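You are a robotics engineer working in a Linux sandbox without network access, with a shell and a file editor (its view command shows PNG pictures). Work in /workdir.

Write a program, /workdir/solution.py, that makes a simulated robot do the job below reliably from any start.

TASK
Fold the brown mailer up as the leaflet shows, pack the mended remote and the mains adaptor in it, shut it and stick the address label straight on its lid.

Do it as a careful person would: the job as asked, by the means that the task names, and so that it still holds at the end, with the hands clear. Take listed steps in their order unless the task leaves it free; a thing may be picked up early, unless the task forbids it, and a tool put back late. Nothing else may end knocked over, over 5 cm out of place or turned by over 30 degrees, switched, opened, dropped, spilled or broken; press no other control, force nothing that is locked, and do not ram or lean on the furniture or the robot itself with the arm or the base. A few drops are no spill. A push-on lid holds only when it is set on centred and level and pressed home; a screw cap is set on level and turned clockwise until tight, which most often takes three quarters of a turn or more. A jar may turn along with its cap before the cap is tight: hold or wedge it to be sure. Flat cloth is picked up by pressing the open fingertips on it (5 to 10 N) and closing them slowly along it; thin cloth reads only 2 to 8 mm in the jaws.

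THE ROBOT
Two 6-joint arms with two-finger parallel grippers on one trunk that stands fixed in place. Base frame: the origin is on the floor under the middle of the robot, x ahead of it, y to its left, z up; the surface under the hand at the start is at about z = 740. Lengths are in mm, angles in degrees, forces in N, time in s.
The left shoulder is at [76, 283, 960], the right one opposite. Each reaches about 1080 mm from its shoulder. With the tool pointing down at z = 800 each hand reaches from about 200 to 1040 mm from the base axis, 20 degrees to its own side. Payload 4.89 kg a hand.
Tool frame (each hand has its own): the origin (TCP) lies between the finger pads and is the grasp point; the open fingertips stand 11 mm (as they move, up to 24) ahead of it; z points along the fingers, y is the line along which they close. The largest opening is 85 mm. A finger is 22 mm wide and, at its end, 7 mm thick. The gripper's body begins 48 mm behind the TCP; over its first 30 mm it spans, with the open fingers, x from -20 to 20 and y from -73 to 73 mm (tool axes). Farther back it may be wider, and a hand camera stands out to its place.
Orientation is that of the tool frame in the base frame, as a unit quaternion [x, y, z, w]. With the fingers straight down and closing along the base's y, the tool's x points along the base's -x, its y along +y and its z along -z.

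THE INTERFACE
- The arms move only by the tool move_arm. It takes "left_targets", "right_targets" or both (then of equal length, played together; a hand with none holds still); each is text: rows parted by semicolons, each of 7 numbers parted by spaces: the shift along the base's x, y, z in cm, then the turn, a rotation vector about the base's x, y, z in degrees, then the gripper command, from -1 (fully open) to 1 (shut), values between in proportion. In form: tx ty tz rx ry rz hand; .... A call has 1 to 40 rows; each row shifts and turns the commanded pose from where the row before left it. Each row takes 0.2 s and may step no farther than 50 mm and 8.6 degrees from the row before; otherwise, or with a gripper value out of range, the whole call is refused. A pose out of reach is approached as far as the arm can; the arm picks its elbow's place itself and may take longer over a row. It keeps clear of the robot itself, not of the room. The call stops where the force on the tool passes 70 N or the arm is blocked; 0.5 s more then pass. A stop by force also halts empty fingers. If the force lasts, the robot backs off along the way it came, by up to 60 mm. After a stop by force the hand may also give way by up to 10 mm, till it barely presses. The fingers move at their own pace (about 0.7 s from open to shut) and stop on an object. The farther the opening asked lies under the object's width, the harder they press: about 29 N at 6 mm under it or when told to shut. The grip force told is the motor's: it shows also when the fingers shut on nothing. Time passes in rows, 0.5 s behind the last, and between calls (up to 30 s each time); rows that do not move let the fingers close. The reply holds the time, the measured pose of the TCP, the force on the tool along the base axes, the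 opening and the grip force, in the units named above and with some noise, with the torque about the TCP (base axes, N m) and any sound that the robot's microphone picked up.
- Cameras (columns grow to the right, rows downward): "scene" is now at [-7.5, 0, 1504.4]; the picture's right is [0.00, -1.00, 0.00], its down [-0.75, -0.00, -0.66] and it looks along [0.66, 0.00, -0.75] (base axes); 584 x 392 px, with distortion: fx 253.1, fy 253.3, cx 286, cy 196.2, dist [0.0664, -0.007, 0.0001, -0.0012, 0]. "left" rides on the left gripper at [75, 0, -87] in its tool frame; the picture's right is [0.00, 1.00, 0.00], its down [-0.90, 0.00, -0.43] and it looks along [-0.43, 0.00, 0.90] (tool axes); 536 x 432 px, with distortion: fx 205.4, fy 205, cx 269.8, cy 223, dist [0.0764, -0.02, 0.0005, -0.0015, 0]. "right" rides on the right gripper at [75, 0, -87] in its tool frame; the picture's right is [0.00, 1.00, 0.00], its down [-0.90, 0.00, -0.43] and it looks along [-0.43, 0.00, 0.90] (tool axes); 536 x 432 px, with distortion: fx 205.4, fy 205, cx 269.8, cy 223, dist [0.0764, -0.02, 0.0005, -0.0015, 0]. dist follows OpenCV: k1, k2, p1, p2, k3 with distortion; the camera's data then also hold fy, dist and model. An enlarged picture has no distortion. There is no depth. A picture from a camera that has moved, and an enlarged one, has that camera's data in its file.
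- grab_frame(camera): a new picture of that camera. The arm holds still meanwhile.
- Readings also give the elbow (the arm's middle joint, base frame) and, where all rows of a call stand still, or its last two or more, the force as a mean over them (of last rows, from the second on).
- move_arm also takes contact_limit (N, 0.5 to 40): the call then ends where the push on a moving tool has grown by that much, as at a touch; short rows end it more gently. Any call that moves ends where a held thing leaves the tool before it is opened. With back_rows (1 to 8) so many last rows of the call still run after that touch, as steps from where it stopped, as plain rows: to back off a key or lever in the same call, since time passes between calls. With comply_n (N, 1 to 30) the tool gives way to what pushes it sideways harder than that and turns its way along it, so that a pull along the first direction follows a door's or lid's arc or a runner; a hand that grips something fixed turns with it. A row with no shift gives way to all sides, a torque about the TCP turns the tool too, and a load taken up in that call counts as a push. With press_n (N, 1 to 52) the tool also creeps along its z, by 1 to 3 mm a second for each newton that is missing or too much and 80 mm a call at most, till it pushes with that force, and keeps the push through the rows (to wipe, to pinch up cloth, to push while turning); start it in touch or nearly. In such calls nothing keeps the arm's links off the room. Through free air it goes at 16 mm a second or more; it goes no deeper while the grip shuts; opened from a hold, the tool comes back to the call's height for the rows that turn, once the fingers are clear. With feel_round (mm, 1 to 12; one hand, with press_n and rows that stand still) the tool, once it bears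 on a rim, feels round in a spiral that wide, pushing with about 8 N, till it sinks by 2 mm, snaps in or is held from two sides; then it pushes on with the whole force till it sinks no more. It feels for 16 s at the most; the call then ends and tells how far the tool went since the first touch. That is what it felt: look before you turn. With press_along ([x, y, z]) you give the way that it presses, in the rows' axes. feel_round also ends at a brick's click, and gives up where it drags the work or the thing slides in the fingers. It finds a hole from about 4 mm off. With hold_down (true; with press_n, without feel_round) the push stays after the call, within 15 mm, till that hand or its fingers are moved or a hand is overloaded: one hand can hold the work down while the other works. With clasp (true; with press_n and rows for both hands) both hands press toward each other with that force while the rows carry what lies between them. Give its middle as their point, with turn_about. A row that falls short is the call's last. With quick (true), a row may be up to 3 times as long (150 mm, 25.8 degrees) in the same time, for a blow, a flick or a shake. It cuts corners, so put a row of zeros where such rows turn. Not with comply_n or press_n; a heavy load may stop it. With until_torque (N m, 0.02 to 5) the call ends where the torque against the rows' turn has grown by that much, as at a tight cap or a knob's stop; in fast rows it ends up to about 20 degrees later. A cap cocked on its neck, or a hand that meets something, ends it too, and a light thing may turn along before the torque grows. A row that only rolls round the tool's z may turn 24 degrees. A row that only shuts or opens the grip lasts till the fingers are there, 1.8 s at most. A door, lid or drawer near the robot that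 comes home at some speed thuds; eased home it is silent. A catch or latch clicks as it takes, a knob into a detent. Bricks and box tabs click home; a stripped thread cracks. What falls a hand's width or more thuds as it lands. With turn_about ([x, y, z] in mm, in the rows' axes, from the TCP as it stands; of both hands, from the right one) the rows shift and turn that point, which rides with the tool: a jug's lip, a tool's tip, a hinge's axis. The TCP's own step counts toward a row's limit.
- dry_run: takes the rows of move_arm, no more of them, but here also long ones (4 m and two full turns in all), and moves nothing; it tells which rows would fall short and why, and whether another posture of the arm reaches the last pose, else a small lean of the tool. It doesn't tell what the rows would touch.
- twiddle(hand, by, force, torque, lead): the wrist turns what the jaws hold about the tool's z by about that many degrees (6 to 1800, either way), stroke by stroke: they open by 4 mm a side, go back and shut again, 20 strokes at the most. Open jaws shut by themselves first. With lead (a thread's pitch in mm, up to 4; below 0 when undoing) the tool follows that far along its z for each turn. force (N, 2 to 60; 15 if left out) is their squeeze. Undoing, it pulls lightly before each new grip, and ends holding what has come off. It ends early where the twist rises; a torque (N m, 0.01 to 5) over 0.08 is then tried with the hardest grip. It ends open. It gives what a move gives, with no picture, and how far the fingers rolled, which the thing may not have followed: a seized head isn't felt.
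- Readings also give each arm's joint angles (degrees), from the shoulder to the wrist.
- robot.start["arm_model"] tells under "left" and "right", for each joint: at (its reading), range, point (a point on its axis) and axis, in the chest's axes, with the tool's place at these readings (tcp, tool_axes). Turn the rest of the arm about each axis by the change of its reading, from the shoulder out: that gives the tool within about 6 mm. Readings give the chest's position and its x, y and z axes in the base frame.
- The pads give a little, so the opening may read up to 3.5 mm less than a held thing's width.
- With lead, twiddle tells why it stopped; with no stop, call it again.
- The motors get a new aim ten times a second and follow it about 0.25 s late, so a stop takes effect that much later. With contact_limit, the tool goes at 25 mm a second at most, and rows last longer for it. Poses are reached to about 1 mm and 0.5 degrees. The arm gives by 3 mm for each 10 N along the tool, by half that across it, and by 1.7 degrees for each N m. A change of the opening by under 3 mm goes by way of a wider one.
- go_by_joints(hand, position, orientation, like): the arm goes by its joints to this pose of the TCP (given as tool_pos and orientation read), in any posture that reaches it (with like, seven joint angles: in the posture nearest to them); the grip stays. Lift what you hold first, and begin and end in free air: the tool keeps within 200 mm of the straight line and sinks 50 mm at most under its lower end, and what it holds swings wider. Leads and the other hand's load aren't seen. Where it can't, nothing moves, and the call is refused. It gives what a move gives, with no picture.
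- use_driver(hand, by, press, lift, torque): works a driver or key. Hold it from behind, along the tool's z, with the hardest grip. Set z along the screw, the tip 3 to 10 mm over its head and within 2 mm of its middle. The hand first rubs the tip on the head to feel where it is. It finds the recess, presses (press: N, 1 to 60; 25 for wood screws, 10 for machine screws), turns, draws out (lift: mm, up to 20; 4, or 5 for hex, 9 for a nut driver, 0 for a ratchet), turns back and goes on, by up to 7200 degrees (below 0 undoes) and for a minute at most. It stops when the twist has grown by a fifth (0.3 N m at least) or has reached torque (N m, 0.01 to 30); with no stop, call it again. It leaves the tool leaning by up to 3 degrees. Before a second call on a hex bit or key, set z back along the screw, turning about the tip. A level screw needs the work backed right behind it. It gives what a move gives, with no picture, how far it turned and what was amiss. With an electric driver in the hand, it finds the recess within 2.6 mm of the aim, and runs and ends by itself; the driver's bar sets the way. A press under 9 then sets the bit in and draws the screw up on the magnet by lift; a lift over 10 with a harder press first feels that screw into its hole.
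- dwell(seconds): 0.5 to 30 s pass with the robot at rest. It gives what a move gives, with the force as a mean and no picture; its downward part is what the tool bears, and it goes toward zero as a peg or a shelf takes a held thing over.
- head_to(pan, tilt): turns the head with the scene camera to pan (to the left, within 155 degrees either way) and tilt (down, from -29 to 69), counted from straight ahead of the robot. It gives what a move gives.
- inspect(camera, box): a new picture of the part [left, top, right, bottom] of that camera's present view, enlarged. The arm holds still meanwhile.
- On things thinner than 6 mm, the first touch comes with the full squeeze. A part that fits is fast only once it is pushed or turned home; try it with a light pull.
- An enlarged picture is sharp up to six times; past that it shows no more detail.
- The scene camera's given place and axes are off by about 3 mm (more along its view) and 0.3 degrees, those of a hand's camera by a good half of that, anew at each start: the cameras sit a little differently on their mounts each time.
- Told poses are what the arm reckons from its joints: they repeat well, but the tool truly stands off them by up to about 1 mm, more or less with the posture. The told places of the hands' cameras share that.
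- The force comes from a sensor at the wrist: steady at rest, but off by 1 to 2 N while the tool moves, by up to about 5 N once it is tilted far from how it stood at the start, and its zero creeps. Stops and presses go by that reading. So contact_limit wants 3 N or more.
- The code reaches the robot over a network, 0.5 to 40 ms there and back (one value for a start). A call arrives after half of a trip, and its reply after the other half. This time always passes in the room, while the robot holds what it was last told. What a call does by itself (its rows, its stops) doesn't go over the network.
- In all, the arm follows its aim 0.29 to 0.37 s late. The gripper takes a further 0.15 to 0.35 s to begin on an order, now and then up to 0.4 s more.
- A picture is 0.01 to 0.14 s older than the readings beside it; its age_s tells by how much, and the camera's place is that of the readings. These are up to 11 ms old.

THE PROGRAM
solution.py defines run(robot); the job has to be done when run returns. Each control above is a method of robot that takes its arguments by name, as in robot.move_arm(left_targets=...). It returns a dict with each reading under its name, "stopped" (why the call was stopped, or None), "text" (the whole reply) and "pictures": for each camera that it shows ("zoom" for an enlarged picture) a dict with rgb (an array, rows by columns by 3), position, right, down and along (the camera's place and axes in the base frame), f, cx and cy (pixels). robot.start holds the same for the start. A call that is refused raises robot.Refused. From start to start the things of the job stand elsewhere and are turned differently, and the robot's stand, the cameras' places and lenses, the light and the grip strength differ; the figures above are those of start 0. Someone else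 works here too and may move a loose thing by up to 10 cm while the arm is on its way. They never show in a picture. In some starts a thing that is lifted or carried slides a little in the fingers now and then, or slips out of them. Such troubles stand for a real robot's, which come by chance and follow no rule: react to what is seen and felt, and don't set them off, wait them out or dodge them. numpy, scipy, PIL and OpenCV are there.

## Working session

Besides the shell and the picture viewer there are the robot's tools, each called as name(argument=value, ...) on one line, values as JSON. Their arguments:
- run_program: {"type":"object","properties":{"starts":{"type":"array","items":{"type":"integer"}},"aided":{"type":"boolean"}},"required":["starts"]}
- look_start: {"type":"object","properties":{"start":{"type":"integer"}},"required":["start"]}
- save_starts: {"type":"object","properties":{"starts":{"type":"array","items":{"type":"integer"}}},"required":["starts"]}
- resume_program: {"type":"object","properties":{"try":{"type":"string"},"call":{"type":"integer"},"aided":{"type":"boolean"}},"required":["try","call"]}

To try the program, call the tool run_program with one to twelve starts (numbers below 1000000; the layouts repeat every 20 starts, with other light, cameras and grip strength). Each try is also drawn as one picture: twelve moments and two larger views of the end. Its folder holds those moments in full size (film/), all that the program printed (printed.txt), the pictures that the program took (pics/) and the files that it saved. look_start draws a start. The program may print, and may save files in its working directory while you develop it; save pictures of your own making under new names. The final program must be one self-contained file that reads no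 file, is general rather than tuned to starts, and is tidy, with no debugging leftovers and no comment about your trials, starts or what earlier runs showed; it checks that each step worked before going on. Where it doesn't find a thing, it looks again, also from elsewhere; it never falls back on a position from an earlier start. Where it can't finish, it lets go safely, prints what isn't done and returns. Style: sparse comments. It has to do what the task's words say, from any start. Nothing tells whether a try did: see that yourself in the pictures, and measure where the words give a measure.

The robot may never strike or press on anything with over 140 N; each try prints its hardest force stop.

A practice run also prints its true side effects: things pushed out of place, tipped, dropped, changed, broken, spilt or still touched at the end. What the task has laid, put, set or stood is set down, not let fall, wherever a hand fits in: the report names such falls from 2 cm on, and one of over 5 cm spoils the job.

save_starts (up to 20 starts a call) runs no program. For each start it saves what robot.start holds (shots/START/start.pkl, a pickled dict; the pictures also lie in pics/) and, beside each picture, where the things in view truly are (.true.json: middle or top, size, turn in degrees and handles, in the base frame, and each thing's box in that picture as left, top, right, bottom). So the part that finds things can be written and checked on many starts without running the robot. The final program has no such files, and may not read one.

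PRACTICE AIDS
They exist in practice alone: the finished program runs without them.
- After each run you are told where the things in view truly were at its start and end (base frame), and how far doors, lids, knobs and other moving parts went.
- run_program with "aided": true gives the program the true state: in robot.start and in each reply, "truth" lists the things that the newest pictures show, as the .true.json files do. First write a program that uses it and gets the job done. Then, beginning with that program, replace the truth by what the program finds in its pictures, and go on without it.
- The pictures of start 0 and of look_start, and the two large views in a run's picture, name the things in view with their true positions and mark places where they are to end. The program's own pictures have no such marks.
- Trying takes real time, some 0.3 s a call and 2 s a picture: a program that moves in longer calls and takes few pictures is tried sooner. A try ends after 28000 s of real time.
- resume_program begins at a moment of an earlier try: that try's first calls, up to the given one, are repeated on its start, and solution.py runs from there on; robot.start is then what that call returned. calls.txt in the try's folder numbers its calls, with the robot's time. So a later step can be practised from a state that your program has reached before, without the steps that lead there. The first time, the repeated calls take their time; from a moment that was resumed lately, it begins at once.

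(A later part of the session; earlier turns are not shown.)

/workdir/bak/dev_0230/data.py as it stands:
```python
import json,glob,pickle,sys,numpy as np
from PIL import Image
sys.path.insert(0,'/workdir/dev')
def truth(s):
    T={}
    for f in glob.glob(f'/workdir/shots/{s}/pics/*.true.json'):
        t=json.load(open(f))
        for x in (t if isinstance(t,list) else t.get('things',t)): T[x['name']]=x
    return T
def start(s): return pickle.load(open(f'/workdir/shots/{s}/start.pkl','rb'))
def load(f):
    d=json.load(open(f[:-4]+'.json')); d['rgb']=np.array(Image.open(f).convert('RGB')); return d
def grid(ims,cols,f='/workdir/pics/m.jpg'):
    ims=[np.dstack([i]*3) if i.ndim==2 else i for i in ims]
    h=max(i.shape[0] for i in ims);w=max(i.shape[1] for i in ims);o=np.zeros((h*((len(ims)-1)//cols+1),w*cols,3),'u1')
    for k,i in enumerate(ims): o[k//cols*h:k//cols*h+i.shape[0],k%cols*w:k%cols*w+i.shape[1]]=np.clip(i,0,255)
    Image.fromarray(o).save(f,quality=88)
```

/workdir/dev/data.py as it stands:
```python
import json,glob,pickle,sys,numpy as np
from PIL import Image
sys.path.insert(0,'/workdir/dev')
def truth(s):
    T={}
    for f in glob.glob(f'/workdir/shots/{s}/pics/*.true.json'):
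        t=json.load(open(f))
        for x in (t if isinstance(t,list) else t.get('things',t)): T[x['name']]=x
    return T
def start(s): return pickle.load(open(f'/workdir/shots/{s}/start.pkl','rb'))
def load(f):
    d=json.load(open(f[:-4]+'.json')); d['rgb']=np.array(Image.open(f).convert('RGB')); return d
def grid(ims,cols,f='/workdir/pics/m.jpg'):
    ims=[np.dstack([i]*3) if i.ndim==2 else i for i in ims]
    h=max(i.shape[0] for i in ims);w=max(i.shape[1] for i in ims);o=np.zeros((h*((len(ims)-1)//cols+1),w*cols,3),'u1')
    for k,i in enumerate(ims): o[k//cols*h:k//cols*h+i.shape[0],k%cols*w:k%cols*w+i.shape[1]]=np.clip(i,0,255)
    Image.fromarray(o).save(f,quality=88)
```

```bash
cd /workdir/dev; cat plan.py t8.py t9.py
```

```text
ITEMS = {'remote': (42, 152, 16), 'adaptor': (44, 78, 23)}
LABEL, FEEDER = rectangle(92, 92, 75.2), (120, 118, 75, 36.7)
CAMERA = {-1: 0.0, 0: 90.0, 1: 180.0}


def stance(u, v, w, lean_u, lean_v, twist, gap=0.0):
    return HERE.pose((u, v, w), attitude(lean_u, lean_v, twist), gap)


def hull(points):
    corners = cv2.convexHull(np.vstack(points)[:, :2].astype(np.float32))[:, 0]
    return np.column_stack([corners, np.zeros(len(corners))])


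class Stage:
    """A part of the job: the creases that it leaves bent, where it needs table under it, and the hands' outermost poses."""

    def __init__(self, name, angles, spots, pins, works, sides=(1,)):
        self.name, self.angles = name, angles
        self.spots = vec(*[(u * s, v, 0) for u, v in spots for s in sides], *rectangle(230, 160))
        flip = lambda s, u, v, w, lean_u, lean_v, twist, gap=0: stance(u * s, v, w, lean_u * s, lean_v, 90 + (twist - 90) * s, gap)
        self.pairs = [{HAND[-s]: flip(s, *pin), HAND[s]: flip(s, *work)} for s in sides for pin in pins for work in works]


def side_stage(s):
    works = [(142, -62, 35, 0, -5, -8, 55), (142, 62, 35, 0, 5, 188, 55), (58, -40, 35, 0, -5, 150), (58, 40, 35, 0, 5, 30),
             (254, 0, 0, -2, 0, 180), (195, 0, 52, 20, 0, 180), (218, 0, 40, 45, 0, 90, 52), (110, 24, 27, 0, -42, 90, 17),
             (110, 24, 20, -16, -42, 90, 17)]
    angles = {('ear', s, -1): 88, ('ear', s, 1): 88, ('wall', s): 90, ('top', s): 90, ('inner', s): 90}
    return Stage(HAND[s] + ' side', angles, [(258, 0)], [(-30, 0, 7, -22, 0, 0)], works, (s,))


STAGES = [Stage('wings', {('wing', -1): 92, ('wing', 1): 92}, [(168, 192)], [(-15, 192, 7, -20, 0, 0)],
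                [(164, 192, 0, -2, 0, 180), (150, 192, 0, 8, 0, 180)], (-1, 1)),
          Stage('tuck flap', {'flap': 53}, [(0, 319)], [(0, 315, 0, -22, -2, 90)], [(0, 145, 3, 22, 0, 90)]),
          Stage('back wall', {'back': 82, 'lid': -57}, [(0, 240)], [(-25, -15, 7, -15, -25, 90)],
                [(89, 186, 5, 0, 0, 90, 40), (89, 161, 52, 0, -50, 90), (89, 129, 108, 0, -55, 90), (89, 39, 77, 0, -47, 90)]),
          Stage('front wall', {'front': 85}, [(0, -75)], [(22, -143, 0, -15, 2, 90), (-35, -20, 20, -20, -12, 90)], [(38, 20, 7, 22, 0, 180)]),
          side_stage(1), side_stage(-1),
          Stage('lid', {'back': 90, 'front': 88, 'lid': 90, 'flap': 90}, [], [(-107, -10, 67, -15, 0, 0)],
                [(89, 116, 117, 0, 20, 90, 40), (89, 0, 160, 0, -57, 90), (25, 145, 170, 0, 20, 180, 85), (25, 0, 70, 0, 15, 180, 48),
                 (53, -30, 78, 0, -55, 180), (53, -5, 128, 0, -55, 180)])]


def angles_before(number):
    return {name: angle for stage in STAGES[:number] for name, angle in stage.angles.items()}


def footprint(number, spots=True):
    return hull(mailer_faces(angles_before(number)) + [STAGES[number].spots] * spots)


def way(start, goal, lead):
    """Places from start to goal; the shift runs ahead of the turn by lead."""
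    swing = wrap(goal.yaw - start.yaw)
    shares = np.linspace(0, 1, 3 + int(start.offset(goal, 300) / 25))
    return [Frame(*start.o + (goal.o - start.o) * min(1, t * max(1, lead)), start.yaw + swing * min(1, t * max(1, 1 / lead))) for t in shares]


class Site:
    """The table, what stands on it, and what room that leaves."""

    def __init__(self, table):
        self.table, self.label, self.items = table, None, {}
        self.chart = Chart(table, (-300, -300), (1100, 640), 4.0)
        self.top = (self.chart.u > 4) & (self.chart.v > 4) & (self.chart.v < TABLE_DEPTH - 8)
        self.tall = self.clutter = np.full(self.top.shape, 999.0)

    def map(self, views):
        """Charts what is neither wood, card nor a known thing. Large things count as tall."""
        known = [frame.at(face) for name, frame in self.items.items() for face in block(*ITEMS[name])]
        known += [self.label.at(face) for face in block(*FEEDER) + [LABEL]]
        cold = np.zeros(self.top.shape, np.uint8)
        for view in views:
            warmth = view.read(self.chart.points()) @ WARM
            hidden = self.chart.fill([view.onto(face, TABLE_Z) for face in known], 18)
            cold |= (warmth < np.nanmedian(warmth[self.top]) - 0.25) & ~hidden & (self.chart.distance(~self.top) > 16)
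        cold = cv2.morphologyEx(cold, cv2.MORPH_OPEN, np.ones((2, 2)))
        cv2.drawContours(cold, cv2.findContours(cold, cv2.RETR_EXTERNAL, cv2.CHAIN_APPROX_SIMPLE)[0], -1, 1, -1)
        large = cv2.morphologyEx(cold, cv2.MORPH_OPEN, np.ones((21, 21)))
        self.tall = np.minimum(self.chart.distance(np.maximum.accumulate(cold & (self.chart.distance(large) < 25))), 999)
        self.clutter = np.minimum(self.chart.distance(cold), self.tall)

    def to_feeder(self, points):
        if self.label is None:
            return np.full(points.shape[:-1], 999.0)
        return np.linalg.norm(np.maximum(np.abs(self.label.local(points) - (0, 25, 0)) - (60, 71, 76), 0), axis=-1)

    def room(self, hand, pose, feeder=True):
        """The arm's shape, and the least room that it has to its limits, to the robot and to the fixed things."""
        shape, room = balls(hand, pose)
        centres, radius = shape[..., :-6, :3], shape[..., :-6, 3]
        x, y, z = np.moveaxis(centres, -1, 0)
        _, deep, high = np.moveaxis(self.table.local(centres), -1, 0)
        gaps = [np.hypot(np.maximum(x - 145, 0), np.maximum(z - 910, 0)), np.hypot(x + 20, y) - 80,
                TABLE_DEPTH + np.where(high + radius > 270, -15, 18) - deep, np.where(np.arange(x.shape[-1]) > 5, high, 999),
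                np.hypot(self.chart.pick(self.tall, centres), np.maximum(high - 285, 0))] + [self.to_feeder(centres)] * feeder
        return shape, np.minimum(room, (np.min(gaps, 0) - radius).min(-1))

    def room_both(self, poses):
        """The hands themselves are left out of the room between the arms: their poses see to that."""
        (a, left), (b, right) = (self.room(hand, poses[hand]) for hand in HANDS)
        return np.min([left, right, spacing(a[..., 15:, :], b), spacing(a, b[..., 15:, :])], 0)

    def room_flat(self, outline):
        """The room between a flat outline and the fixed things."""
        wall = TABLE_DEPTH + 18 - self.table.local(outline)[..., 1]
        return np.min([wall, self.chart.pick(self.clutter, outline), self.to_feeder(outline)], 0).min(-1)

    def margins(self, number, places):
        """How well each of the places suits a stage, in mm of room."""
        origins, turns = np.array([place.o for place in places]), np.array([place.R for place in places])
        put = lambda points: origins[:, None] + points @ turns.transpose(0, 2, 1)
        along, deep, _ = np.moveaxis(self.table.local(put(STAGES[number].spots)), -1, 0)
        least = np.minimum(np.min([along, deep, TABLE_DEPTH - deep], 0).min(-1) + 15, self.room_flat(put(beads(footprint(number, False), 20)[0])) - 4)
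        for pair in STAGES[number].pairs:
            good = least > -10
            least[good] = np.minimum(least[good], self.room_both({h: Pose(origins[good] + turns[good] @ p.p, turns[good] @ p.R, p.gap)
                                                                  for h, p in pair.items()}))
        return least

    def crowding(self, number, places):
        """For each place, how many of the items lie in the mailer's way."""
        outline = footprint(number)[:, :2].astype(np.float32)
        rims = [frame.at(beads(rectangle(*ITEMS[name][:2]), 30)[0]) for name, frame in self.items.items()]
        return vec(*[sum(any(cv2.pointPolygonTest(outline, p, True) > -6 for p in place.local(points)[:, :2]) for points in rims) for place in places])

    def chain(self, number, start):
        """Places for the stages from this one on, as few as will do: a list of (first stage, way there)."""
        places = [self.table.moved(*p) for p in itertools.product(range(140, 480, 20), range(80, 400, 15), range(-60, 61, 10))]
        margins = np.array([self.margins(k, places) for k in range(number, len(STAGES))])
        chain = []
        while len(margins):
            least = np.minimum.accumulate(margins)
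            count = max(1, int((least.max(1) >= 13).sum()))
            score = np.minimum(least[count - 1], 35) - 0.03 * vec(*[start.offset(place) for place in places])
            best = np.argsort(-score)[:30]
            goal = places[best[np.argmax(score[best] - 4 * self.crowding(number, [places[k] for k in best]))]]
            outline = beads(footprint(number, False), 20)[0]
            ways = [way(start, goal, lead) for lead in (1, 2, 0.5, 5, 0.2)]
            chain.append((number, max(ways, key=lambda places: min(15, *(self.room_flat(place.at(outline)) for place in places[1:])))))
            number, start, margins = number + count, goal, margins[count:]
        return chain

    def swept(self, chain):
        return self.chart.fill([place.at(footprint(number, place is places[-1])) for number, places in chain for place in places])

    def lies_in(self, name, zone):
        return self.chart.pick(self.chart.distance(zone), self.items[name].at(beads(rectangle(*ITEMS[name][:2]), 10)[0])).min() < 8

    def spots(self, name, zone):
        """Free places for an item and the fingers beside it, the best first."""
        others = self.chart.fill([frame.at(rectangle(*ITEMS[other][:2])) for other, frame in self.items.items() if other != name], 22)
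        free = np.min([self.chart.distance(zone | others), self.chart.distance(~self.top) + 8, self.clutter, self.to_feeder(self.chart.points()) - 15], 0)
        outline = np.vstack([beads(rectangle(*ITEMS[name][:2]), 20)[0], rectangle(66, 22)])
        places = [self.table.moved(*p) for p in itertools.product(range(30, 800, 15), range(30, 530, 15), range(0, 180, 15))]
        room = self.chart.pick(free, np.array([place.at(outline) for place in places])).min(1)
        score = np.minimum(room, 32) - 0.015 * vec(*[self.items[name].offset(place, 40, 180) for place in places])
        return [places[k] for k in np.argsort(-score) if room[k] > 10]
from data import *
import time
for n in ('core','see','find','plan'): exec(open('/workdir/dev/%s.py'%n).read())
np.set_printoptions(precision=0,suppress=True,linewidth=200)
T=pickle.load(open('/workdir/dev/tables.pkl','rb'))
def fr(t): return Frame(*t['centre'][:2],740,t['yaw'])
def make(s):
    tr=truth(s);site=Site(Frame(*T[s]));site.label=fr(tr['address label']);site.items={'remote':fr(tr['mended remote']),'adaptor':fr(tr['mains adaptor'])}
    f=f'/workdir/runs/048_start{s}/survey.pkl'
    if glob.glob(f):
        D=pickle.load(open(f,'rb'));site.map([View(D[c],D['shapes'],c) for c in HANDS])
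    else:
        m=site.chart.fill([site.table.at(rectangle(420,200)+(765,460,0))]);site.tall=site.clutter=site.chart.distance(m)
    return site,fr(tr['brown mailer'])
if __name__=='__main__':
  ims=[]
  for s in map(int,sys.argv[2:]):
    site,box=make(s);t0=time.time();chain=site.chain(0,box);zone=site.swept(chain);c=site.chart
    im=np.zeros((*zone.shape,3),'u1');im[site.top]=70;im[zone]+=np.uint8((60,40,0));im[site.clutter==0]=(0,0,160);im[site.tall==0]=(0,120,255);im[site.to_feeder(c.points())==0]=200
    K=2;im=cv2.resize(im,None,fx=K,fy=K,interpolation=0)
    def draw(P,col): cv2.polylines(im,[(c.cells(P)*K).astype(np.int32)],True,col)
    for f in mailer_faces({}): draw(box.at(f),(150,110,60))
    o='%d'%s
    for k,(n,pl) in enumerate(chain):
        g=pl[-1];e=chain[k+1][0] if k+1<len(chain) else len(STAGES)
        o+=' [%d: %s %d m%s way%d]'%(n,site.table.local(g.o)[:2],wrap(g.yaw-site.table.yaw),vec(*[site.margins(j,[g])[0] for j in range(n,e)]),min(site.room_flat(p.at(beads(footprint(n,False),20)[0])) for p in pl))
        for f in mailer_faces(angles_before(n)): draw(g.at(f),(255,255,0) if k==0 else (0,255,255))
    for n in ITEMS:
        draw(site.items[n].at(rectangle(*ITEMS[n][:2])),(255,80,80))
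        if site.lies_in(n,zone):
            sp=site.spots(n,zone);o+=' %s:%d'%(n,len(sp))
            if sp: site.items[n]=sp[0];draw(sp[0].at(rectangle(*ITEMS[n][:2])),(0,255,0))
    print(o,'%.1fs'%(time.time()-t0),flush=True);im=np.ascontiguousarray(im[110:450,110:610][::-1]);cv2.putText(im,str(s),(3,15),0,.5,(255,255,255));ims.append(im)
  pickle.dump(ims,open('/tmp/ims%s.pkl'%sys.argv[1],'wb'))
from t8 import *
for s in range(20):
    site,box=make(s);L=site.label;o='%2d'%s
    for u,tw in ((33,180),(33,0),(-33,180),(-33,0)):
        o+=' |'
        for tilt in (20,28,35,45):
            P=lambda r,t,up=0:L.pose((u,-15.3-r*cos(t),75.2+r*sin(t)+up),attitude(0,t-90,tw),22)
            o+=' %4d'%site.room('right',stack([P(60,tilt),P(20,tilt),P(20,60),P(20,90),P(20,90,110)]),False)[1].min()
    print(o)
```

```bash
cd /workdir/dev; cat fold.py pack.py e9.py e10.py
```

```text
SAFE = 170.0
GIVE = 0.25
CAMERA = {-1: 0.0, 0: 90.0, 1: 180.0}


class Job:
    def __init__(self, robot):
        self.arms = Arms(robot)
        self.box = None
        self.holder = None

    def rise(self, hands, height=SAFE):
        if self.holder and self.holder[0] in hands:
            self.let_up()
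        paths = {h: self.over(self.arms.aim[h], height) for h in hands}
        paths = {h: p for h, p in paths.items() if p.p[2] > self.arms.aim[h].p[2] + 1}
        if paths:
            self.arms.move(paths)
        for h in paths:
            self.arms.sync(h)

    def over(self, pose, height=SAFE):
        tip = pose.p[2] + pose.R[2, 2] * tip_reach(pose.gap)
        return pose.shifted(UP * max(0.0, self.box.o[2] + height - tip))

    def travel(self, goals, height=SAFE):
        """Brings the hands over their goals, by way of a safe height."""
        self.rise(goals, height)
        arms = self.arms
        goals = {h: self.over(g, height) for h, g in goals.items()}
        routes = []
        for wide in (0, 70, 140, 210):
            aside = {h: vec(0, wide if h == 'left' else -wide, 0) for h in goals}
            routes.append({h: [arms.aim[h].shifted(aside[h]), g.shifted(aside[h]), g] if wide else [g] for h, g in goals.items()})
        enough = min(25.0, arms.clearance({h: [arms.aim[h]] for h in goals}) - 1, spacing(*(balls(h, goals.get(h, arms.aim[h])) for h in HANDS)) - 1)
        route = next((r for r in routes if arms.clearance(r) >= enough), None)
        out('   travel %s enough %.0f' % (routes.index(route) if route else None, enough))
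        if route is None:
            raise Trouble('no way for the hands past each other')
        arms.move(route)

    def hold(self, hand, pose, newtons=34.0, brace=(0, 0)):
        """Pins the card to the table with a fingertip, braced against the push to come."""
        arms = self.arms
        arms.settle(hand, pose.shifted(UP * 8))
        zero = arms.force(hand)
        arms.move({hand: pose.shifted(-UP * 1.5)}, 5)
        self.holder = hand, arms.tip(hand)
        self.bear(hand, UP * newtons - self.box.R @ vec(*brace, 0), (0.7, 1), zero)
        arms.push(hand, -UP, newtons, [arms.aim[hand]] * 3, hold_down=True)
        self.follow()
        log(self, 'hold', [hand])

    def bear(self, hand, force, shares, zero=None):
        """Leans on what the hand touches till it is pushed back with this force."""
        arms = self.arms
        zero = arms.force(hand) if zero is None else zero
        for share in shares:
            miss = force * share - (arms.force(hand) - zero)
            arms.move({hand: arms.aim[hand].shifted(-miss * GIVE * (1, 1, 1.3))}, 3)

    def let_up(self):
        hand = self.holder[0]
        self.arms.move({hand: self.arms.aim[hand].shifted(UP * 22)}, 6)
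        self.arms.sync(hand)
        self.holder = None

    def follow(self):
        """The card moves with the finger that holds it down."""
        hand, was = self.holder
        now = self.arms.tip(hand)
        self.box.o[:2] += (now - was)[:2]
        self.holder = hand, now

    def lift_edge(self, hand, R, hinge, outward, length, thrust):
        """Breaks a crease by pushing on the panel's edge and raising it by friction."""
        arms, box = self.arms, self.box
        hinge, outward = vec(*hinge, 1.5), vec(*outward, 0)
        inward = -box.R @ outward
        corner = dict(x=-11.0 * np.sign(R[:, 0] @ outward), y=-4.3 * np.sign(round(R[2, 1], 2)))

        def at(radius, angle, off=0.0):
            p = hinge + outward * (radius * cos(angle) + off * sin(angle)) + UP * (radius * sin(angle) - off * cos(angle))
            return box.pose(p, R, 0.0, **corner)

        arms.settle(hand, at(length + 8, 0, -6))
        if arms.touch(hand, at(length + 8, 0, 7)):
            hinge[2] += arms.pose(hand).p[2] - at(length, 0, 1.5).p[2]
        log(self, 'table', [hand])
        radius, sink = length - thrust * GIVE * 0.6, 2.5
        arms.move({hand: at(length + 7, 0, 0.5)})
        zero = arms.force(hand)
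        for _ in range(6):
            arms.move({hand: at(radius, 0, sink)}, 3)
            log(self, 'edge', [hand])
            force = (zero - arms.force(hand)) @ inward
            high = arms.pose(hand).p[2] - at(length, 0, 1.5).p[2]
            if high > 0.7:
                sink += high
                arms.move({hand: [at(radius + force / 3 + 1, 0, sink - high)] * 2})
            elif force > thrust - 2:
                break
            radius -= max(0.0, thrust - force) * GIVE * 1.1
        self.follow()
        shift = (arms.pose(hand).p - at(length, 0).p) @ box.R @ outward
        radius = length + (arms.aim[hand].p - arms.pose(hand).p) @ box.R @ outward
        box.o -= inward * shift
        arms.move({hand: [at(radius, a, sink) for a in range(3, 43, 3)]})
        log(self, 'up')
        if (zero - arms.force(hand)) @ inward < thrust / 4:
            raise Trouble('lost the edge')
        arms.move({hand: [at(length + 2, 42), at(length + 6, 20, 3), at(length + 6, 0, -3)]}, 10)
        self.follow()

    def beneath(self, R, hinge, outward, length, angle):
        """The pose in which the side of the finger bears a raised panel's edge."""
        hinge, outward = vec(*hinge, 1.5), vec(*outward, 0)
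        slope = R[:, 2] @ outward / R[2, 2]
        edge = hinge + (outward * cos(angle) + UP * sin(angle)) * length + outward * 1.5 * sin(angle)
        depth = min(edge[2] - 5 - 22 * abs(slope), np.interp(angle, (20, 70), (20, 12)))
        return self.box.pose(edge - (UP + outward * slope) * depth, R, 0.0, x=-11.0 * np.sign(R[:, 0] @ outward))

    def fold_over(self, hand, R, hinge, outward, length, to):
        """Pushes a raised panel over and keeps it there till the crease has set."""
        arms, box = self.arms, self.box
        under = lambda angle: self.beneath(R, hinge, outward, length, angle)
        root, out = vec(*hinge, 1.5), vec(*outward, 0)

        def upon(angle):
            normal = out * sin(angle) - UP * cos(angle)
            stand = 1.5 + 11 * abs(normal @ R[:, 0]) + 4.3 * abs(normal @ R[:, 1])
            return box.pose(root + (out * cos(angle) + UP * sin(angle)) * (length - 19) + normal * stand, R)

        arms.settle(hand, under(15).shifted(box.R @ out * 8), 15)
        sweep = [under(a) for a in range(15, 76, 6)] + [upon(a) for a in np.linspace(90, to, 8)]
        arms.move({hand: sweep}, 10)
        log(self, 'over', [hand])
        arms.wait(6)
        arms.move({hand: sweep[:9:-1] + [under(0.6 * to - 15)]}, 15)
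        self.follow()
        log(self, 'free', [hand])

    def crease_wing(self, side):
        box, work, keep = self.box, HAND[side], HAND[-side]
        R = attitude(-2 * side, 0, CAMERA[side])
        pin = box.pose((-25 * side, 192, 3), attitude(-20 * side, 0, CAMERA[-side]), x=11)
        self.travel({work: box.pose((164 * side, 192, 0), R), keep: pin}, 90)
        self.hold(keep, pin, 26, (4 * side, 0))
        self.lift_edge(work, R, (89.3 * side, 192), (side, 0), 55.7, 11)
        self.fold_over(work, attitude(8 * side, 0, CAMERA[side]), (89.3 * side, 192), (side, 0), 55.7, 160)

    def crease_flap(self):
        box = self.box
        R = attitude(-22, -2, CAMERA[0])
        pin = box.pose((0, 145, 3), attitude(22, 0, CAMERA[0]))
        self.travel({'left': box.pose((0, 315, 0), R), 'right': pin}, 90)
        self.hold('right', pin, 34, (0, 8))
        self.lift_edge('left', R, (0, 238.5), (0, 1), 58, 16)
        self.fold_over('left', R, (0, 238.5), (0, 1), 58, 93)

    def raise_back(self):
        arms, box = self.arms, self.box

        def on_wing(wall, lid, gap=0.0):
            joint = vec(89.3, 59 + 65 * cos(wall), 1.5 + 65 * sin(wall))
            return box.pose(joint + turn(x=lid) @ vec(0, 62, 4 + tip_reach(0) - tip_reach(gap)), attitude(0, -lid, CAMERA[0]), gap)

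        pin = box.pose((-25, -25, 3), attitude(-15, -25, CAMERA[0]), x=11)
        self.travel({'left': pin, 'right': on_wing(0, 0, 40)}, 90)
        self.hold('left', pin)
        arms.settle('right', on_wing(0, 0, 40), 20)
        arms.grip('right', 0)
        log(self, 'pinch')
        path = lambda a, b, n: [on_wing(*x) for x in np.linspace(a, b, n + 1)[1:]]
        last = 0, 0
        for goal in ((0, 50), (0, 2), (55, 55), (40, 20), (45, 0), (60, 0), (90, 15), (120, 30), (140, 40), (155, 47)):
            arms.move({'right': path(last, goal, 6)}, 10)
            log(self, 'back%s' % (goal,), ['right']); out('   M %s' % (vec(*arms.reply['right_ft_torque']) @ box.R * 10))
            last = goal
        arms.wait(7)
        arms.move({'right': path(last, (90, 25), 10)}, 10)
        log(self, 'rest')
        arms.grip('right', 40)
        arms.move({'right': arms.aim['right'].shifted(-arms.aim['right'].R[:, 2] * 60)})
        self.follow()
        log(self, 'free')

    def raise_front(self):
        box = self.box
        R = attitude(-15, 2, CAMERA[0])
        pin = box.pose((48, 20, 3), attitude(22, 0, CAMERA[1]), x=11)
        self.travel({'left': box.pose((22, -143, 0), R), 'right': pin})
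        self.hold('right', pin, 38, (0, -9))
        self.lift_edge('left', R, (22, -59), (0, -1), 65, 15)
        self.fold_over('left', attitude(-20, -12, CAMERA[0]), (-35, -59), (0, -1), 65, 149)

    def pin_base(self, side):
        return self.box.pose((-40 * side, 0, 3), attitude(-22 * side, 0, CAMERA[-side]), x=11)

    def fold_ear(self, side, end):
        arms, box, hand = self.arms, self.box, HAND[side]
        up, inner = vec(0, end * cos(85), sin(85)), vec(0, -end * sin(85), cos(85))

        def on_ear(angle, gap=0.0, height=34.0):
            along = vec(side * cos(angle), 0, 0) + inner * sin(angle)
            twist = 90 + side * end * (90 - angle)
            p = vec(97.4 * side, 59 * end, 1.5) + along * 45 + up * (height + tip_reach(0) - tip_reach(gap))
            return box.pose(p, attitude(0, 5 * end, twist), gap)

        self.travel({hand: on_ear(-8, 55)}, 85 if end < 0 else 110)
        arms.settle(hand, on_ear(-8, 55), 20)
        arms.grip(hand, 0)
        log(self, 'ear', [hand])
        for a, b in ((-8, 50), (50, 100), (100, 130), (130, 150)):
            arms.move({hand: [on_ear(x) for x in np.linspace(a, b, 8)]}, 12)
            log(self, 'ear%d' % b, [hand])
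        arms.wait(6)
        arms.move({hand: [on_ear(a) for a in np.linspace(150, 88, 9)]})
        arms.grip(hand, 24)
        arms.move({hand: on_ear(88, 24, 85)})
        self.follow()
        log(self, 'free', [hand])

    def raise_side(self, side):
        arms, box, hand = self.arms, self.box, HAND[side]
        R, panel = attitude(-2 * side, 0, CAMERA[side]), ((169 * side, 0), (side, 0), 66)
        self.travel({hand: box.pose((254 * side, 0, 0), R)}, 85)
        self.lift_edge(hand, R, *panel, 9)

        def behind(u, w):
            return box.pose((u * side, 0, w), attitude(20 * side, 0, CAMERA[side]), x=-11)

        sweep = [self.beneath(attitude(4 * side, 0, CAMERA[side]), *panel, a) for a in range(12, 55, 6)]
        arms.settle(hand, sweep[0].shifted(box.R @ vec(8 * side, 0, 0)), 15)
        arc = [behind(*p) for p in ((195, 52), (186, 64), (176, 82), (150, 97), (115, 106), (82, 105), (66, 92), (62, 78))]
        arms.move({hand: sweep + arc}, 10)
        log(self, 'side', [hand])
        arms.move({hand: [behind(75, 105), behind(120, 110), behind(205, 90)]}, 20)
        self.follow()
        log(self, 'free', [hand])

    def lock_side(self, side):
        arms, box, hand = self.arms, self.box, HAND[side]

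        def astride(u, w, gap, out, ahead=0.0):
            return box.pose((u * side, ahead * 0.57, w), attitude(out * side, -ahead, CAMERA[0]), gap, y=-side * gap / 2)

        arms.settle(hand, astride(200, 58, 52, 45))
        way = ((140, 58, 52, 45), (113, 52, 52, 42), (103.5, 56, 50, 20), (103, 56, 46, 0), (103, 46, 42, 0), (103, 40, 34, 0, 15),
               (103, 36, 27, 0, 30), (103, 32, 21, 0, 42), (103, 27, 17, 0, 42))
        arms.move({hand: [astride(*p) for p in way]}, 8)
        log(self, 'astride', [hand]);tab(self, 'R' if side > 0 else 'L')
        zero, start, top = arms.force(hand), arms.aim[hand], box.at((96 * side, 0, 69))

        def rolled(angle, depth):
            Q = turn(*box.R @ vec(0, -angle * side, 0))
            return Pose(top + Q @ (start.p - top) - box.R @ vec(min(angle, 6) / 3 * side, 0, depth), Q @ start.R, start.gap)

        depth, clicked = 5.0, False
        for angle, newtons in [(0, 20), (3, 32), (6, 40), (6, 40)] + [(a, 40) for a in range(8, 25, 2)]:
            arms.move({hand: [rolled(angle, depth)] * 4})
            log(self, 'roll%d' % angle, [hand]);tab(self, 'R' if side > 0 else 'L')
            depth += (newtons - (arms.force(hand) - zero)[2]) * GIVE
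            clicked = 'click' in arms.reply.get('heard', '')
            if clicked:
                break
        arms.move({hand: [rolled(angle - 2, depth)] * 6 + [rolled(4, depth)]})
        arms.wait(6)
        log(self, 'set', [hand]);tab(self, 'R' if side > 0 else 'L')
        arms.move({hand: [astride(103, 30, 17, 0, 42), astride(107, 45, 22, 0, 42), astride(107, 85, 22, 0, 30)]}, 12)
        self.follow()
        log(self, 'free', [hand]);tab(self, 'R' if side > 0 else 'L')

    def pick(self, hand, thing, width, height):
        arms = self.arms
        twist = wrap(thing.yaw + 90, 180) - thing.yaw
        grasp = thing.pose((0, 0, height), attitude(0, 0, twist), width)
        self.travel({hand: grasp.opened(74)}, 200)
        arms.settle(hand, grasp.opened(74), 25)
        arms.grip(hand, 0)
        log(self, 'grasp', [hand])
        arms.aim[hand].gap = 0
        arms.move({hand: arms.aim[hand].shifted(UP * 100)}, 20, carrying=True)

    def put_in(self, hand, width, height, v, lean, floor):
        arms, box = self.arms, self.box
        R = attitude(0, -lean, CAMERA[-1 if hand == 'left' else 1])
        place = box.pose((0, v, floor + width / 2 * sin(lean)), R, width, z=height)
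        self.travel({hand: place.opened(0)}, 200)
        arms.move({hand: place.opened(0).shifted(UP * 6)}, 15, carrying=True)
        arms.touch(hand, place.opened(0).shifted(-UP * 1))
        log(self, 'down', [hand])
        arms.grip(hand, width + 9)
        log(self, 'open', [hand])
        arms.move({hand: arms.aim[hand].shifted(-arms.aim[hand].R[:, 2] * 85)}, 12)
        log(self, 'out', [hand])

    def raise_lid(self):
        arms, box = self.arms, self.box
        hinge = vec(89.3, 64.7, 66.3)

        def on_wing(lid, gap=0.0):
            return box.pose(hinge + turn(x=lid) @ vec(0, 68, 24), attitude(0, 45 - lid, CAMERA[0]), gap)

        pin = box.pose((-107, -10, 67), attitude(-15, 0, CAMERA[-1]))
        self.travel({'left': pin, 'right': on_wing(25, 40)}, 200)
        self.hold('left', pin, 12)
        arms.settle('right', on_wing(25, 40), 20)
        arms.grip('right', 0)
        log(self, 'pinch', ['right'])
        for a, b in ((25, 60), (60, 90), (90, 102)):
            arms.move({'right': [on_wing(x) for x in np.linspace(a, b, 6)]}, 10)
            log(self, 'lid%d' % b, ['right'])
        arms.move({'right': on_wing(90)})
        arms.grip('right', 30)
        arms.move({'right': arms.aim['right'].shifted(-arms.aim['right'].R[:, 2] * 60)})
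        log(self, 'free', ['right'])

    def shut_lid(self):
        arms, box = self.arms, self.box

        def astride(angle, radius, gap, ahead):
            p = vec(25, 64.7, 66.3) + turn(x=angle) @ vec(0, radius, -1.5)
            return box.pose(p, attitude(0, -ahead, CAMERA[1]), gap, y=-gap / 2)

        way = ((65, 98, 85, -20), (100, 98, 85, -15), (125, 98, 85, -5), (145, 98, 85, 0), (145, 98, 50, 0), (145, 85, 49, 0), (145, 72, 48, 0),
               (152, 72, 48, 7), (160, 72, 48, 15), (162, 72, 48, -5), (170, 72, 48, -15), (180, 72, 48, -15), (184, 72, 48, -15), (187, 72, 48, -15))
        self.travel({'right': astride(*way[0])}, 245)
        arms.move({'right': astride(*way[0])}, 15)
        for a, b in zip(way, way[1:]):
            arms.move({'right': [astride(*x) for x in np.linspace(a, b, 6)]}, 10)
            log(self, 'lid%s' % (b,), ['right'])
        arms.wait(7)
        log(self, 'wait', ['right'])
        arms.move({'right': arms.aim['right'].shifted(UP * 60)}, 10)
        log(self, 'free', ['right'])
def run(robot):
    job=Job(Spy(robot));a=job.arms
    shot0=a.robot.grab_frame(camera='scene');job.box=b=true_box()
    a.aim['left'].gap=0;a.aim['right'].gap=0
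    try:
        job.crease_wing(1);job.crease_wing(-1);job.crease_flap()
        job.box=true_box();job.raise_back();job.raise_front()
        for side in (1,-1):
            job.rise(HANDS);job.box=true_box()
            pin=job.pin_base(side);job.travel({HAND[-side]:pin,HAND[side]:job.box.pose((170*side,-60,100),attitude(0,0,CAMERA[side]))});job.hold(HAND[-side],pin,26)
            job.fold_ear(side,-1);job.fold_ear(side,1);job.raise_side(side);job.lock_side(side)
        job.rise(HANDS,200);job.travel({'left':job.box.pose((-300,0,200),attitude(0,0,90)),'right':job.box.pose((300,0,200),attitude(0,0,90))},200);log(job,'FOLDED');job.box=true_box()
        job.pick('left',thing('mended remote'),42,5);job.put_in('left',42,5,27,17,3);items(job)
        job.pick('left',thing('mains adaptor'),44,12);job.put_in('left',44,12,-19,-4,9);items(job)
        job.travel({'left':job.box.pose((-300,0,200),attitude(0,0,90))},200);shot(job,(0,40,30),150);log(job,'PACKED');job.box=true_box()
        job.raise_lid();job.shut_lid()
    except Trouble as e: out(str(e))
    job.rise(HANDS,200);log(job,'end')
    job.travel({'left':job.box.pose((-300,0,200),attitude(0,0,90)),'right':job.box.pose((300,0,150),attitude(0,0,90))});shot(job,(0,40,30),150);log(job,'end');items(job)
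def run(robot):
    job=Job(Spy(robot));a=job.arms
    a.aim['left'].gap=0;a.aim['right'].gap=0
    a.robot.grab_frame(camera='scene');job.box=b=Frame(588,42,740,-103)
    L=Frame(*b.at((20,2,0)),b.yaw);H=66.5
    def P(u,r,tilt,gap): return L.pose((u,-15.3-r*cos(tilt),H+r*sin(tilt)),attitude(0,tilt-90,180),gap)
    def arc(ang,rad=78.5): return L.pose((33,46-rad*cos(ang),H+rad*sin(ang)),attitude(0,-55,180))
    def lab(tag):
        t=TRUTH['address label'];out('%s tip%s F%s lF%s g%.1f label %s yaw %d tilt %d z%s box %s lid %s'%(tag,L.local(a.tip('right')),a.force('right')@L.R,a.force('left')@L.R,a.gap('right'),L.local(t['centre']),t['yaw'],t['tilt'],t['foot_top_z'],b.local(TRUTH['brown mailer']['centre']) if 'brown mailer' in TRUTH else 0,ANG.get('Lid')))
    a.move({'left':b.pose((-200,0,150),attitude(-25,0,0))})
    a.move({'right':arc(52).shifted(UP*60)},20);lab('over')
    for ang in (52,44,35,25,15):
        a.move({'right':arc(ang)},4);lab('arc%d'%ang)
    a.move({'right':P(33,20,35,0)},3);lab('laid');zoomcam(job,'left',(20,0,66),70)
    for N in (0,3,8):
        if N:
            pin=L.pose((0,10,H+4),attitude(-25,0,0),x=11)
            a.move({'left':[pin.shifted(UP*40),pin]},20);z=a.force('left');a.touch('left',pin.shifted(-UP*8),3);lab('touch');job.bear('left',UP*N,(1,1),z);lab('press%d'%N);a.move({'left':pin.shifted(UP*40)},10)
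        for d in (2,5,9):
            a.move({'right':P(33,20,35,0).shifted(UP*d)},3);lab(' lift%d'%d)
        a.move({'right':P(33,20,35,0)},3);lab('back')
    a.move({'left':b.pose((-200,0,150),attitude(-25,0,0))});zoomcam(job,'left',(20,0,66),70)
```

```bash
cd /workdir/dev; cat dbg.py fake.py data.py t6.py e11.py mk.sh l.sh; ls ../runs | tail -30
```

```text
np.set_printoptions(precision=1,suppress=True,linewidth=200)
SHORT={'right':'R','left':'L','front':'f','back':'b','ear':'E','wall':'W','inner':'i','outer':'o','top':'t','lid':'Lid','wing':'w','tuck':'T','flap':''}
TRUTH={};ANG={}
def out(s): open('log.txt','a').write(s+'\n')
class Spy:
    def __init__(s,r):
        s.r=r;s.start=r.start;s.Refused=r.Refused;s.n=0;s.see(r.start)
    def see(s,r):
        for t in r.get('truth') or []:
            TRUTH[t['name']]=t
            if 'now' in t and t['name'].startswith('brown'): ANG[''.join(SHORT[w] for w in t['name'].split()[2:])]=(t['now'],s.n)
    def __getattr__(s,k):
        f=getattr(s.r,k)
        def g(**kw):
            r=f(**kw);s.n+=1;s.see(r)
            if r.get('stopped') and 'contact_limit' not in kw: out('  !STOP #%d '%s.n+r['stopped'][:150])
            for q in r:
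                if q not in s.start and q not in('taken','truth') and 'joints allow' not in q and 'tool_pos' not in q and 'time_s' in r and not q.startswith('stop') and not q.startswith(('left_','right_','chest','head','time')): out('  !#%d %s: %s'%(s.n,q[:60],str(r[q])[:150]))
            return r
        return g
def true_box():
    m=TRUTH['brown mailer'];return Frame(*m['centre'][:2],740.,m['yaw'])
SEEN={}
def log(job,tag,hands=HANDS):
    a=job.arms;b=job.box;m=TRUTH.get('brown mailer')
    o='%s #%d t%.0f'%(tag,a.robot.n,a.reply['time_s'])
    for h in hands: o+=' %s%s F%s'%(h[0],b.local(a.tip(h)),np.round(a.force(h)@b.R).astype(int))+(' g%.1f'%a.gap(h) if a.gap(h)>.5 else '')
    bl=[balls(h,a.pose(h)) for h in HANDS]
    if bl[0] is None or bl[1] is None: o+=' REACH?'
    elif spacing(*bl)<20: o+=' near%.0f'%spacing(*bl)
    if m:
        o+=' box%s%+.0f/%d '%(b.local(m['centre'])[:2],wrap(m['yaw']-b.yaw),m['tilt'])
        for k,(v,n) in sorted(ANG.items()):
            if abs(v-SEEN.get(k,0))>1.4: o+=' %s=%.0f'%(k,v);SEEN[k]=v
    out(o)
def dproj(c,P):
    d=np.asarray(P,float)-np.array(c['position']); z=d@np.array(c['along']); x=d@np.array(c['right'])/z; y=d@np.array(c['down'])/z
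    return np.stack([c['f']*x+c['cx'], c.get('fy',c['f'])*y+c['cy']],-1)
def shot(job,p=(0,0,30),rad=170):
    if not hasattr(job,'dcam'): job.dcam=job.arms.robot.start.get('pictures',{}).get('scene') or job.arms.robot.grab_frame(camera='scene')['pictures']['scene']
    c=job.dcam;P=job.box.at(p);q=dproj(c,P);k=c['f']*rad/np.linalg.norm(P-c['position'])
    job.arms.robot.inspect(camera='scene',box=[int(q[0]-k*1.49),int(q[1]-k),int(q[0]+k*1.49),int(q[1]+k)])
def cam(job,h): job.arms.robot.grab_frame(camera=h)
def snd(a):
    for l in a.reply['text'].split('\n'):
        if 'click' in l or 'sound' in l or 'heard' in l: out('   SOUND '+l[:200])
def tab(job,s='R'):
    o,t,i=[ANG[s+k][0] for k in('oW','Wt','iW')]
    p=vec(100.9,1.5)+64.9*vec(cos(o),sin(o))+6.8*vec(cos(o+t),sin(o+t))+63.8*vec(cos(o+t+i),sin(o+t+i))
    out('     o%.1f t%.1f i%.1f bead %s'%(o,t,i,p));snd(job.arms)
def zoomcam(job,h,p,rad):
    c=job.arms.robot.grab_frame(camera=h)['pictures'][h];P=job.box.at(p);q=dproj(c,P);k=c['f']*rad/((P-c['position'])@np.array(c['along']))
    job.arms.robot.inspect(camera=h,box=[int(q[0]-k*1.24),int(q[1]-k),int(q[0]+k*1.24),int(q[1]+k)])
def thing(n):
    t=TRUTH[n];return Frame(*t['centre'][:2],740.,t['yaw'])
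def items(job):
    out('    '+' '.join('%s %s yaw%.0f tilt%s'%(n[-7:],job.box.local(TRUTH[n]['centre']),wrap(TRUTH[n]['yaw']-job.box.yaw,180),TRUTH[n]['tilt']) for n in('mended remote','mains adaptor','address label') if n in TRUTH))
import sys,pickle;sys.path.insert(0,'/workdir/dev')
src=''.join(open('/workdir/dev/%s.py'%n).read() for n in('core','fold','pack')).replace("raise Trouble('lost the edge')","pass")
G={};exec(src,G);globals().update(G)
for k in('log','out','tab','snd'): G[k]=lambda *a,**k:None
class Fake:
    def __init__(s):
        s.P={'left':Pose([500,330,1000],DOWN,0),'right':Pose([500,-300,1000],DOWN,0)};s.rec=[];s.stage='';s.start=s.rep()
    def rep(s):
        r={'stopped':None,'text':''}
        for h,p in s.P.items():
            r.update({h+'_tool_pos':p.p.copy(),h+'_orientation':Rotation.from_matrix(p.R).as_quat(),h+'_finger_gap':p.gap,h+'_wrist_force':[0,0,0],h+'_ft_torque':[0,0,0]})
        return r
    def move_arm(s,**k):
        rows={h:[list(map(float,r.split())) for r in k[h+'_targets'].split(';')] for h in HANDS if h+'_targets' in k}
        for i in range(len(next(iter(rows.values())))):
            for h in rows:
                r=rows[h][i];p=s.P[h];s.P[h]=Pose(p.p+np.array(r[:3])*10,turn(*r[3:6])@p.R,(1-r[6])*42.5)
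            s.rec.append((s.stage,dict(s.P)))
        return s.rep()
    def dwell(s,seconds): return s.rep()
def record():
    f=Fake();job=Job(f);job.box=b=Frame(584,42,740,-90);Job.bear=lambda *a,**k:None
    def st(n): f.stage=n;job.box.o[:2]=584,42
    st('wing');job.crease_wing(1);job.crease_wing(-1);st('flap');job.crease_flap();st('back');job.raise_back();st('front');job.raise_front()
    for side in(1,-1):
        st('ear%d'%side);job.rise(HANDS);pin=job.pin_base(side);job.travel({HAND[-side]:pin,HAND[side]:job.box.pose((170*side,-60,100),attitude(0,0,CAMERA[side]))});job.hold(HAND[-side],pin,26)
        job.fold_ear(side,-1);job.fold_ear(side,1);st('side%d'%side);job.raise_side(side);st('lock%d'%side);job.lock_side(side)
    st('lid');job.rise(HANDS);job.raise_lid();job.shut_lid()
    b=Frame(584,42,740,-90)
    return [(n,{h:(b.local(p.p),b.R.T@p.R,p.gap) for h,p in P.items()}) for n,P in f.rec]
if __name__=='__main__':
    R=record();pickle.dump(R,open('/workdir/dev/rec.pkl','wb'));print(len(R))
import json,glob,pickle,sys,numpy as np
from PIL import Image
sys.path.insert(0,'/workdir/dev')
def truth(s):
    T={}
    for f in glob.glob(f'/workdir/shots/{s}/pics/*.true.json'):
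        t=json.load(open(f))
        for x in (t if isinstance(t,list) else t.get('things',t)): T[x['name']]=x
    return T
def start(s): return pickle.load(open(f'/workdir/shots/{s}/start.pkl','rb'))
def load(f):
    d=json.load(open(f[:-4]+'.json')); d['rgb']=np.array(Image.open(f).convert('RGB')); return d
def grid(ims,cols,f='/workdir/pics/m.jpg'):
    ims=[np.dstack([i]*3) if i.ndim==2 else i for i in ims]
    h=max(i.shape[0] for i in ims);w=max(i.shape[1] for i in ims);o=np.zeros((h*((len(ims)-1)//cols+1),w*cols,3),'u1')
    for k,i in enumerate(ims): o[k//cols*h:k//cols*h+i.shape[0],k%cols*w:k%cols*w+i.shape[1]]=np.clip(i,0,255)
    Image.fromarray(o).save(f,quality=88)
from data import *
import time
for n in ('core','see','find'): exec(open('/workdir/dev/%s.py'%n).read())
np.set_printoptions(precision=2,suppress=True,linewidth=200)
def err(f,t,per=360): return '%s%+.1f'%(np.round(f.local(t['centre'])[:2],1),wrap(t['yaw']-f.yaw,per))
for s in (0,3,7,9,11,13,15,17,19):
    D=pickle.load(open(f'/workdir/runs/048_start{s}/survey.pkl','rb'));tr={t['name']:t for t in D['truth']};table=Frame(*D['table'])
    V=[View(D[c],D['shapes'],c) for c in ('left','right')];t0=time.time()
    sc,f=find_mailer(V,table,{});F=mailer_faces({});g=Fit(V,f,F,list(range(len(F))),CARD,learn=True)
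    print('%d mailer %.2f %s ok%.2f'%(s,sc,err(g.frame,tr['brown mailer']),g.share()),V[0].mount,V[1].mount,flush=True)
import pickle
def run(robot):
    a=Arms(robot);st=robot.start
    table=find_table([View(st['pictures']['scene'],a.shapes())])
    goals={}
    for h,s in (('left',200),('right',620)):
        base=table.local((60,420 if h=='left' else -420,0))
        toward=unit((base-(s,240,0))[:2])
        for lean in (0,6,12,18,24,30):
            g=table.pose((s,240,0),attitude(*toward*lean,90),z=380)
            if balls(h,g)[1]>15: break
        goals[h]=g;print(h,lean,balls(h,g)[1])
    print(spacing(*[balls(h,goals[h])[0] for h in HANDS]))
    print(a.move(goals,45))
    D={'table':(*table.o,table.yaw),'shapes':a.shapes(),'truth':list(st['truth'])}
    for c in ('left','right','scene'):
        r=robot.grab_frame(camera=c);D[c]=r['pictures'][c];D['truth']+=r['truth']
    pickle.dump(D,open('survey.pkl','wb'))
#!/bin/bash
cd /workdir; cat dev/core.py dev/dbg.py dev/fold.py dev/pack.py dev/$1.py > solution.py; python3 -c "import ast;ast.parse(open('solution.py').read())"
#!/bin/bash
# usage: l.sh [cols scale]
cd /workdir; d=$(ls -d runs/* | tail -1); echo $d; cat $d/log.txt 2>/dev/null | sed 's/  */ /g; s/\[ /[/g; s/ \]/]/g'; 
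if [ -n "$1" ]; then python3 dev/mont.py $1 $2 $(ls $d/pics/*.png | grep -v /000_); fi; date
036_start0
037_start0
038_start0
039_start0
040_start0
041_start0
042_start0
043_start0
044_start0
045_start0
046_start0
047_start0
047_start1
047_start2
047_start3
047_start4
047_start5
047_start6
047_start7
047_start8
047_start9
048_start0
048_start11
048_start13
048_start15
048_start17
048_start19
048_start3
048_start7
048_start9
```

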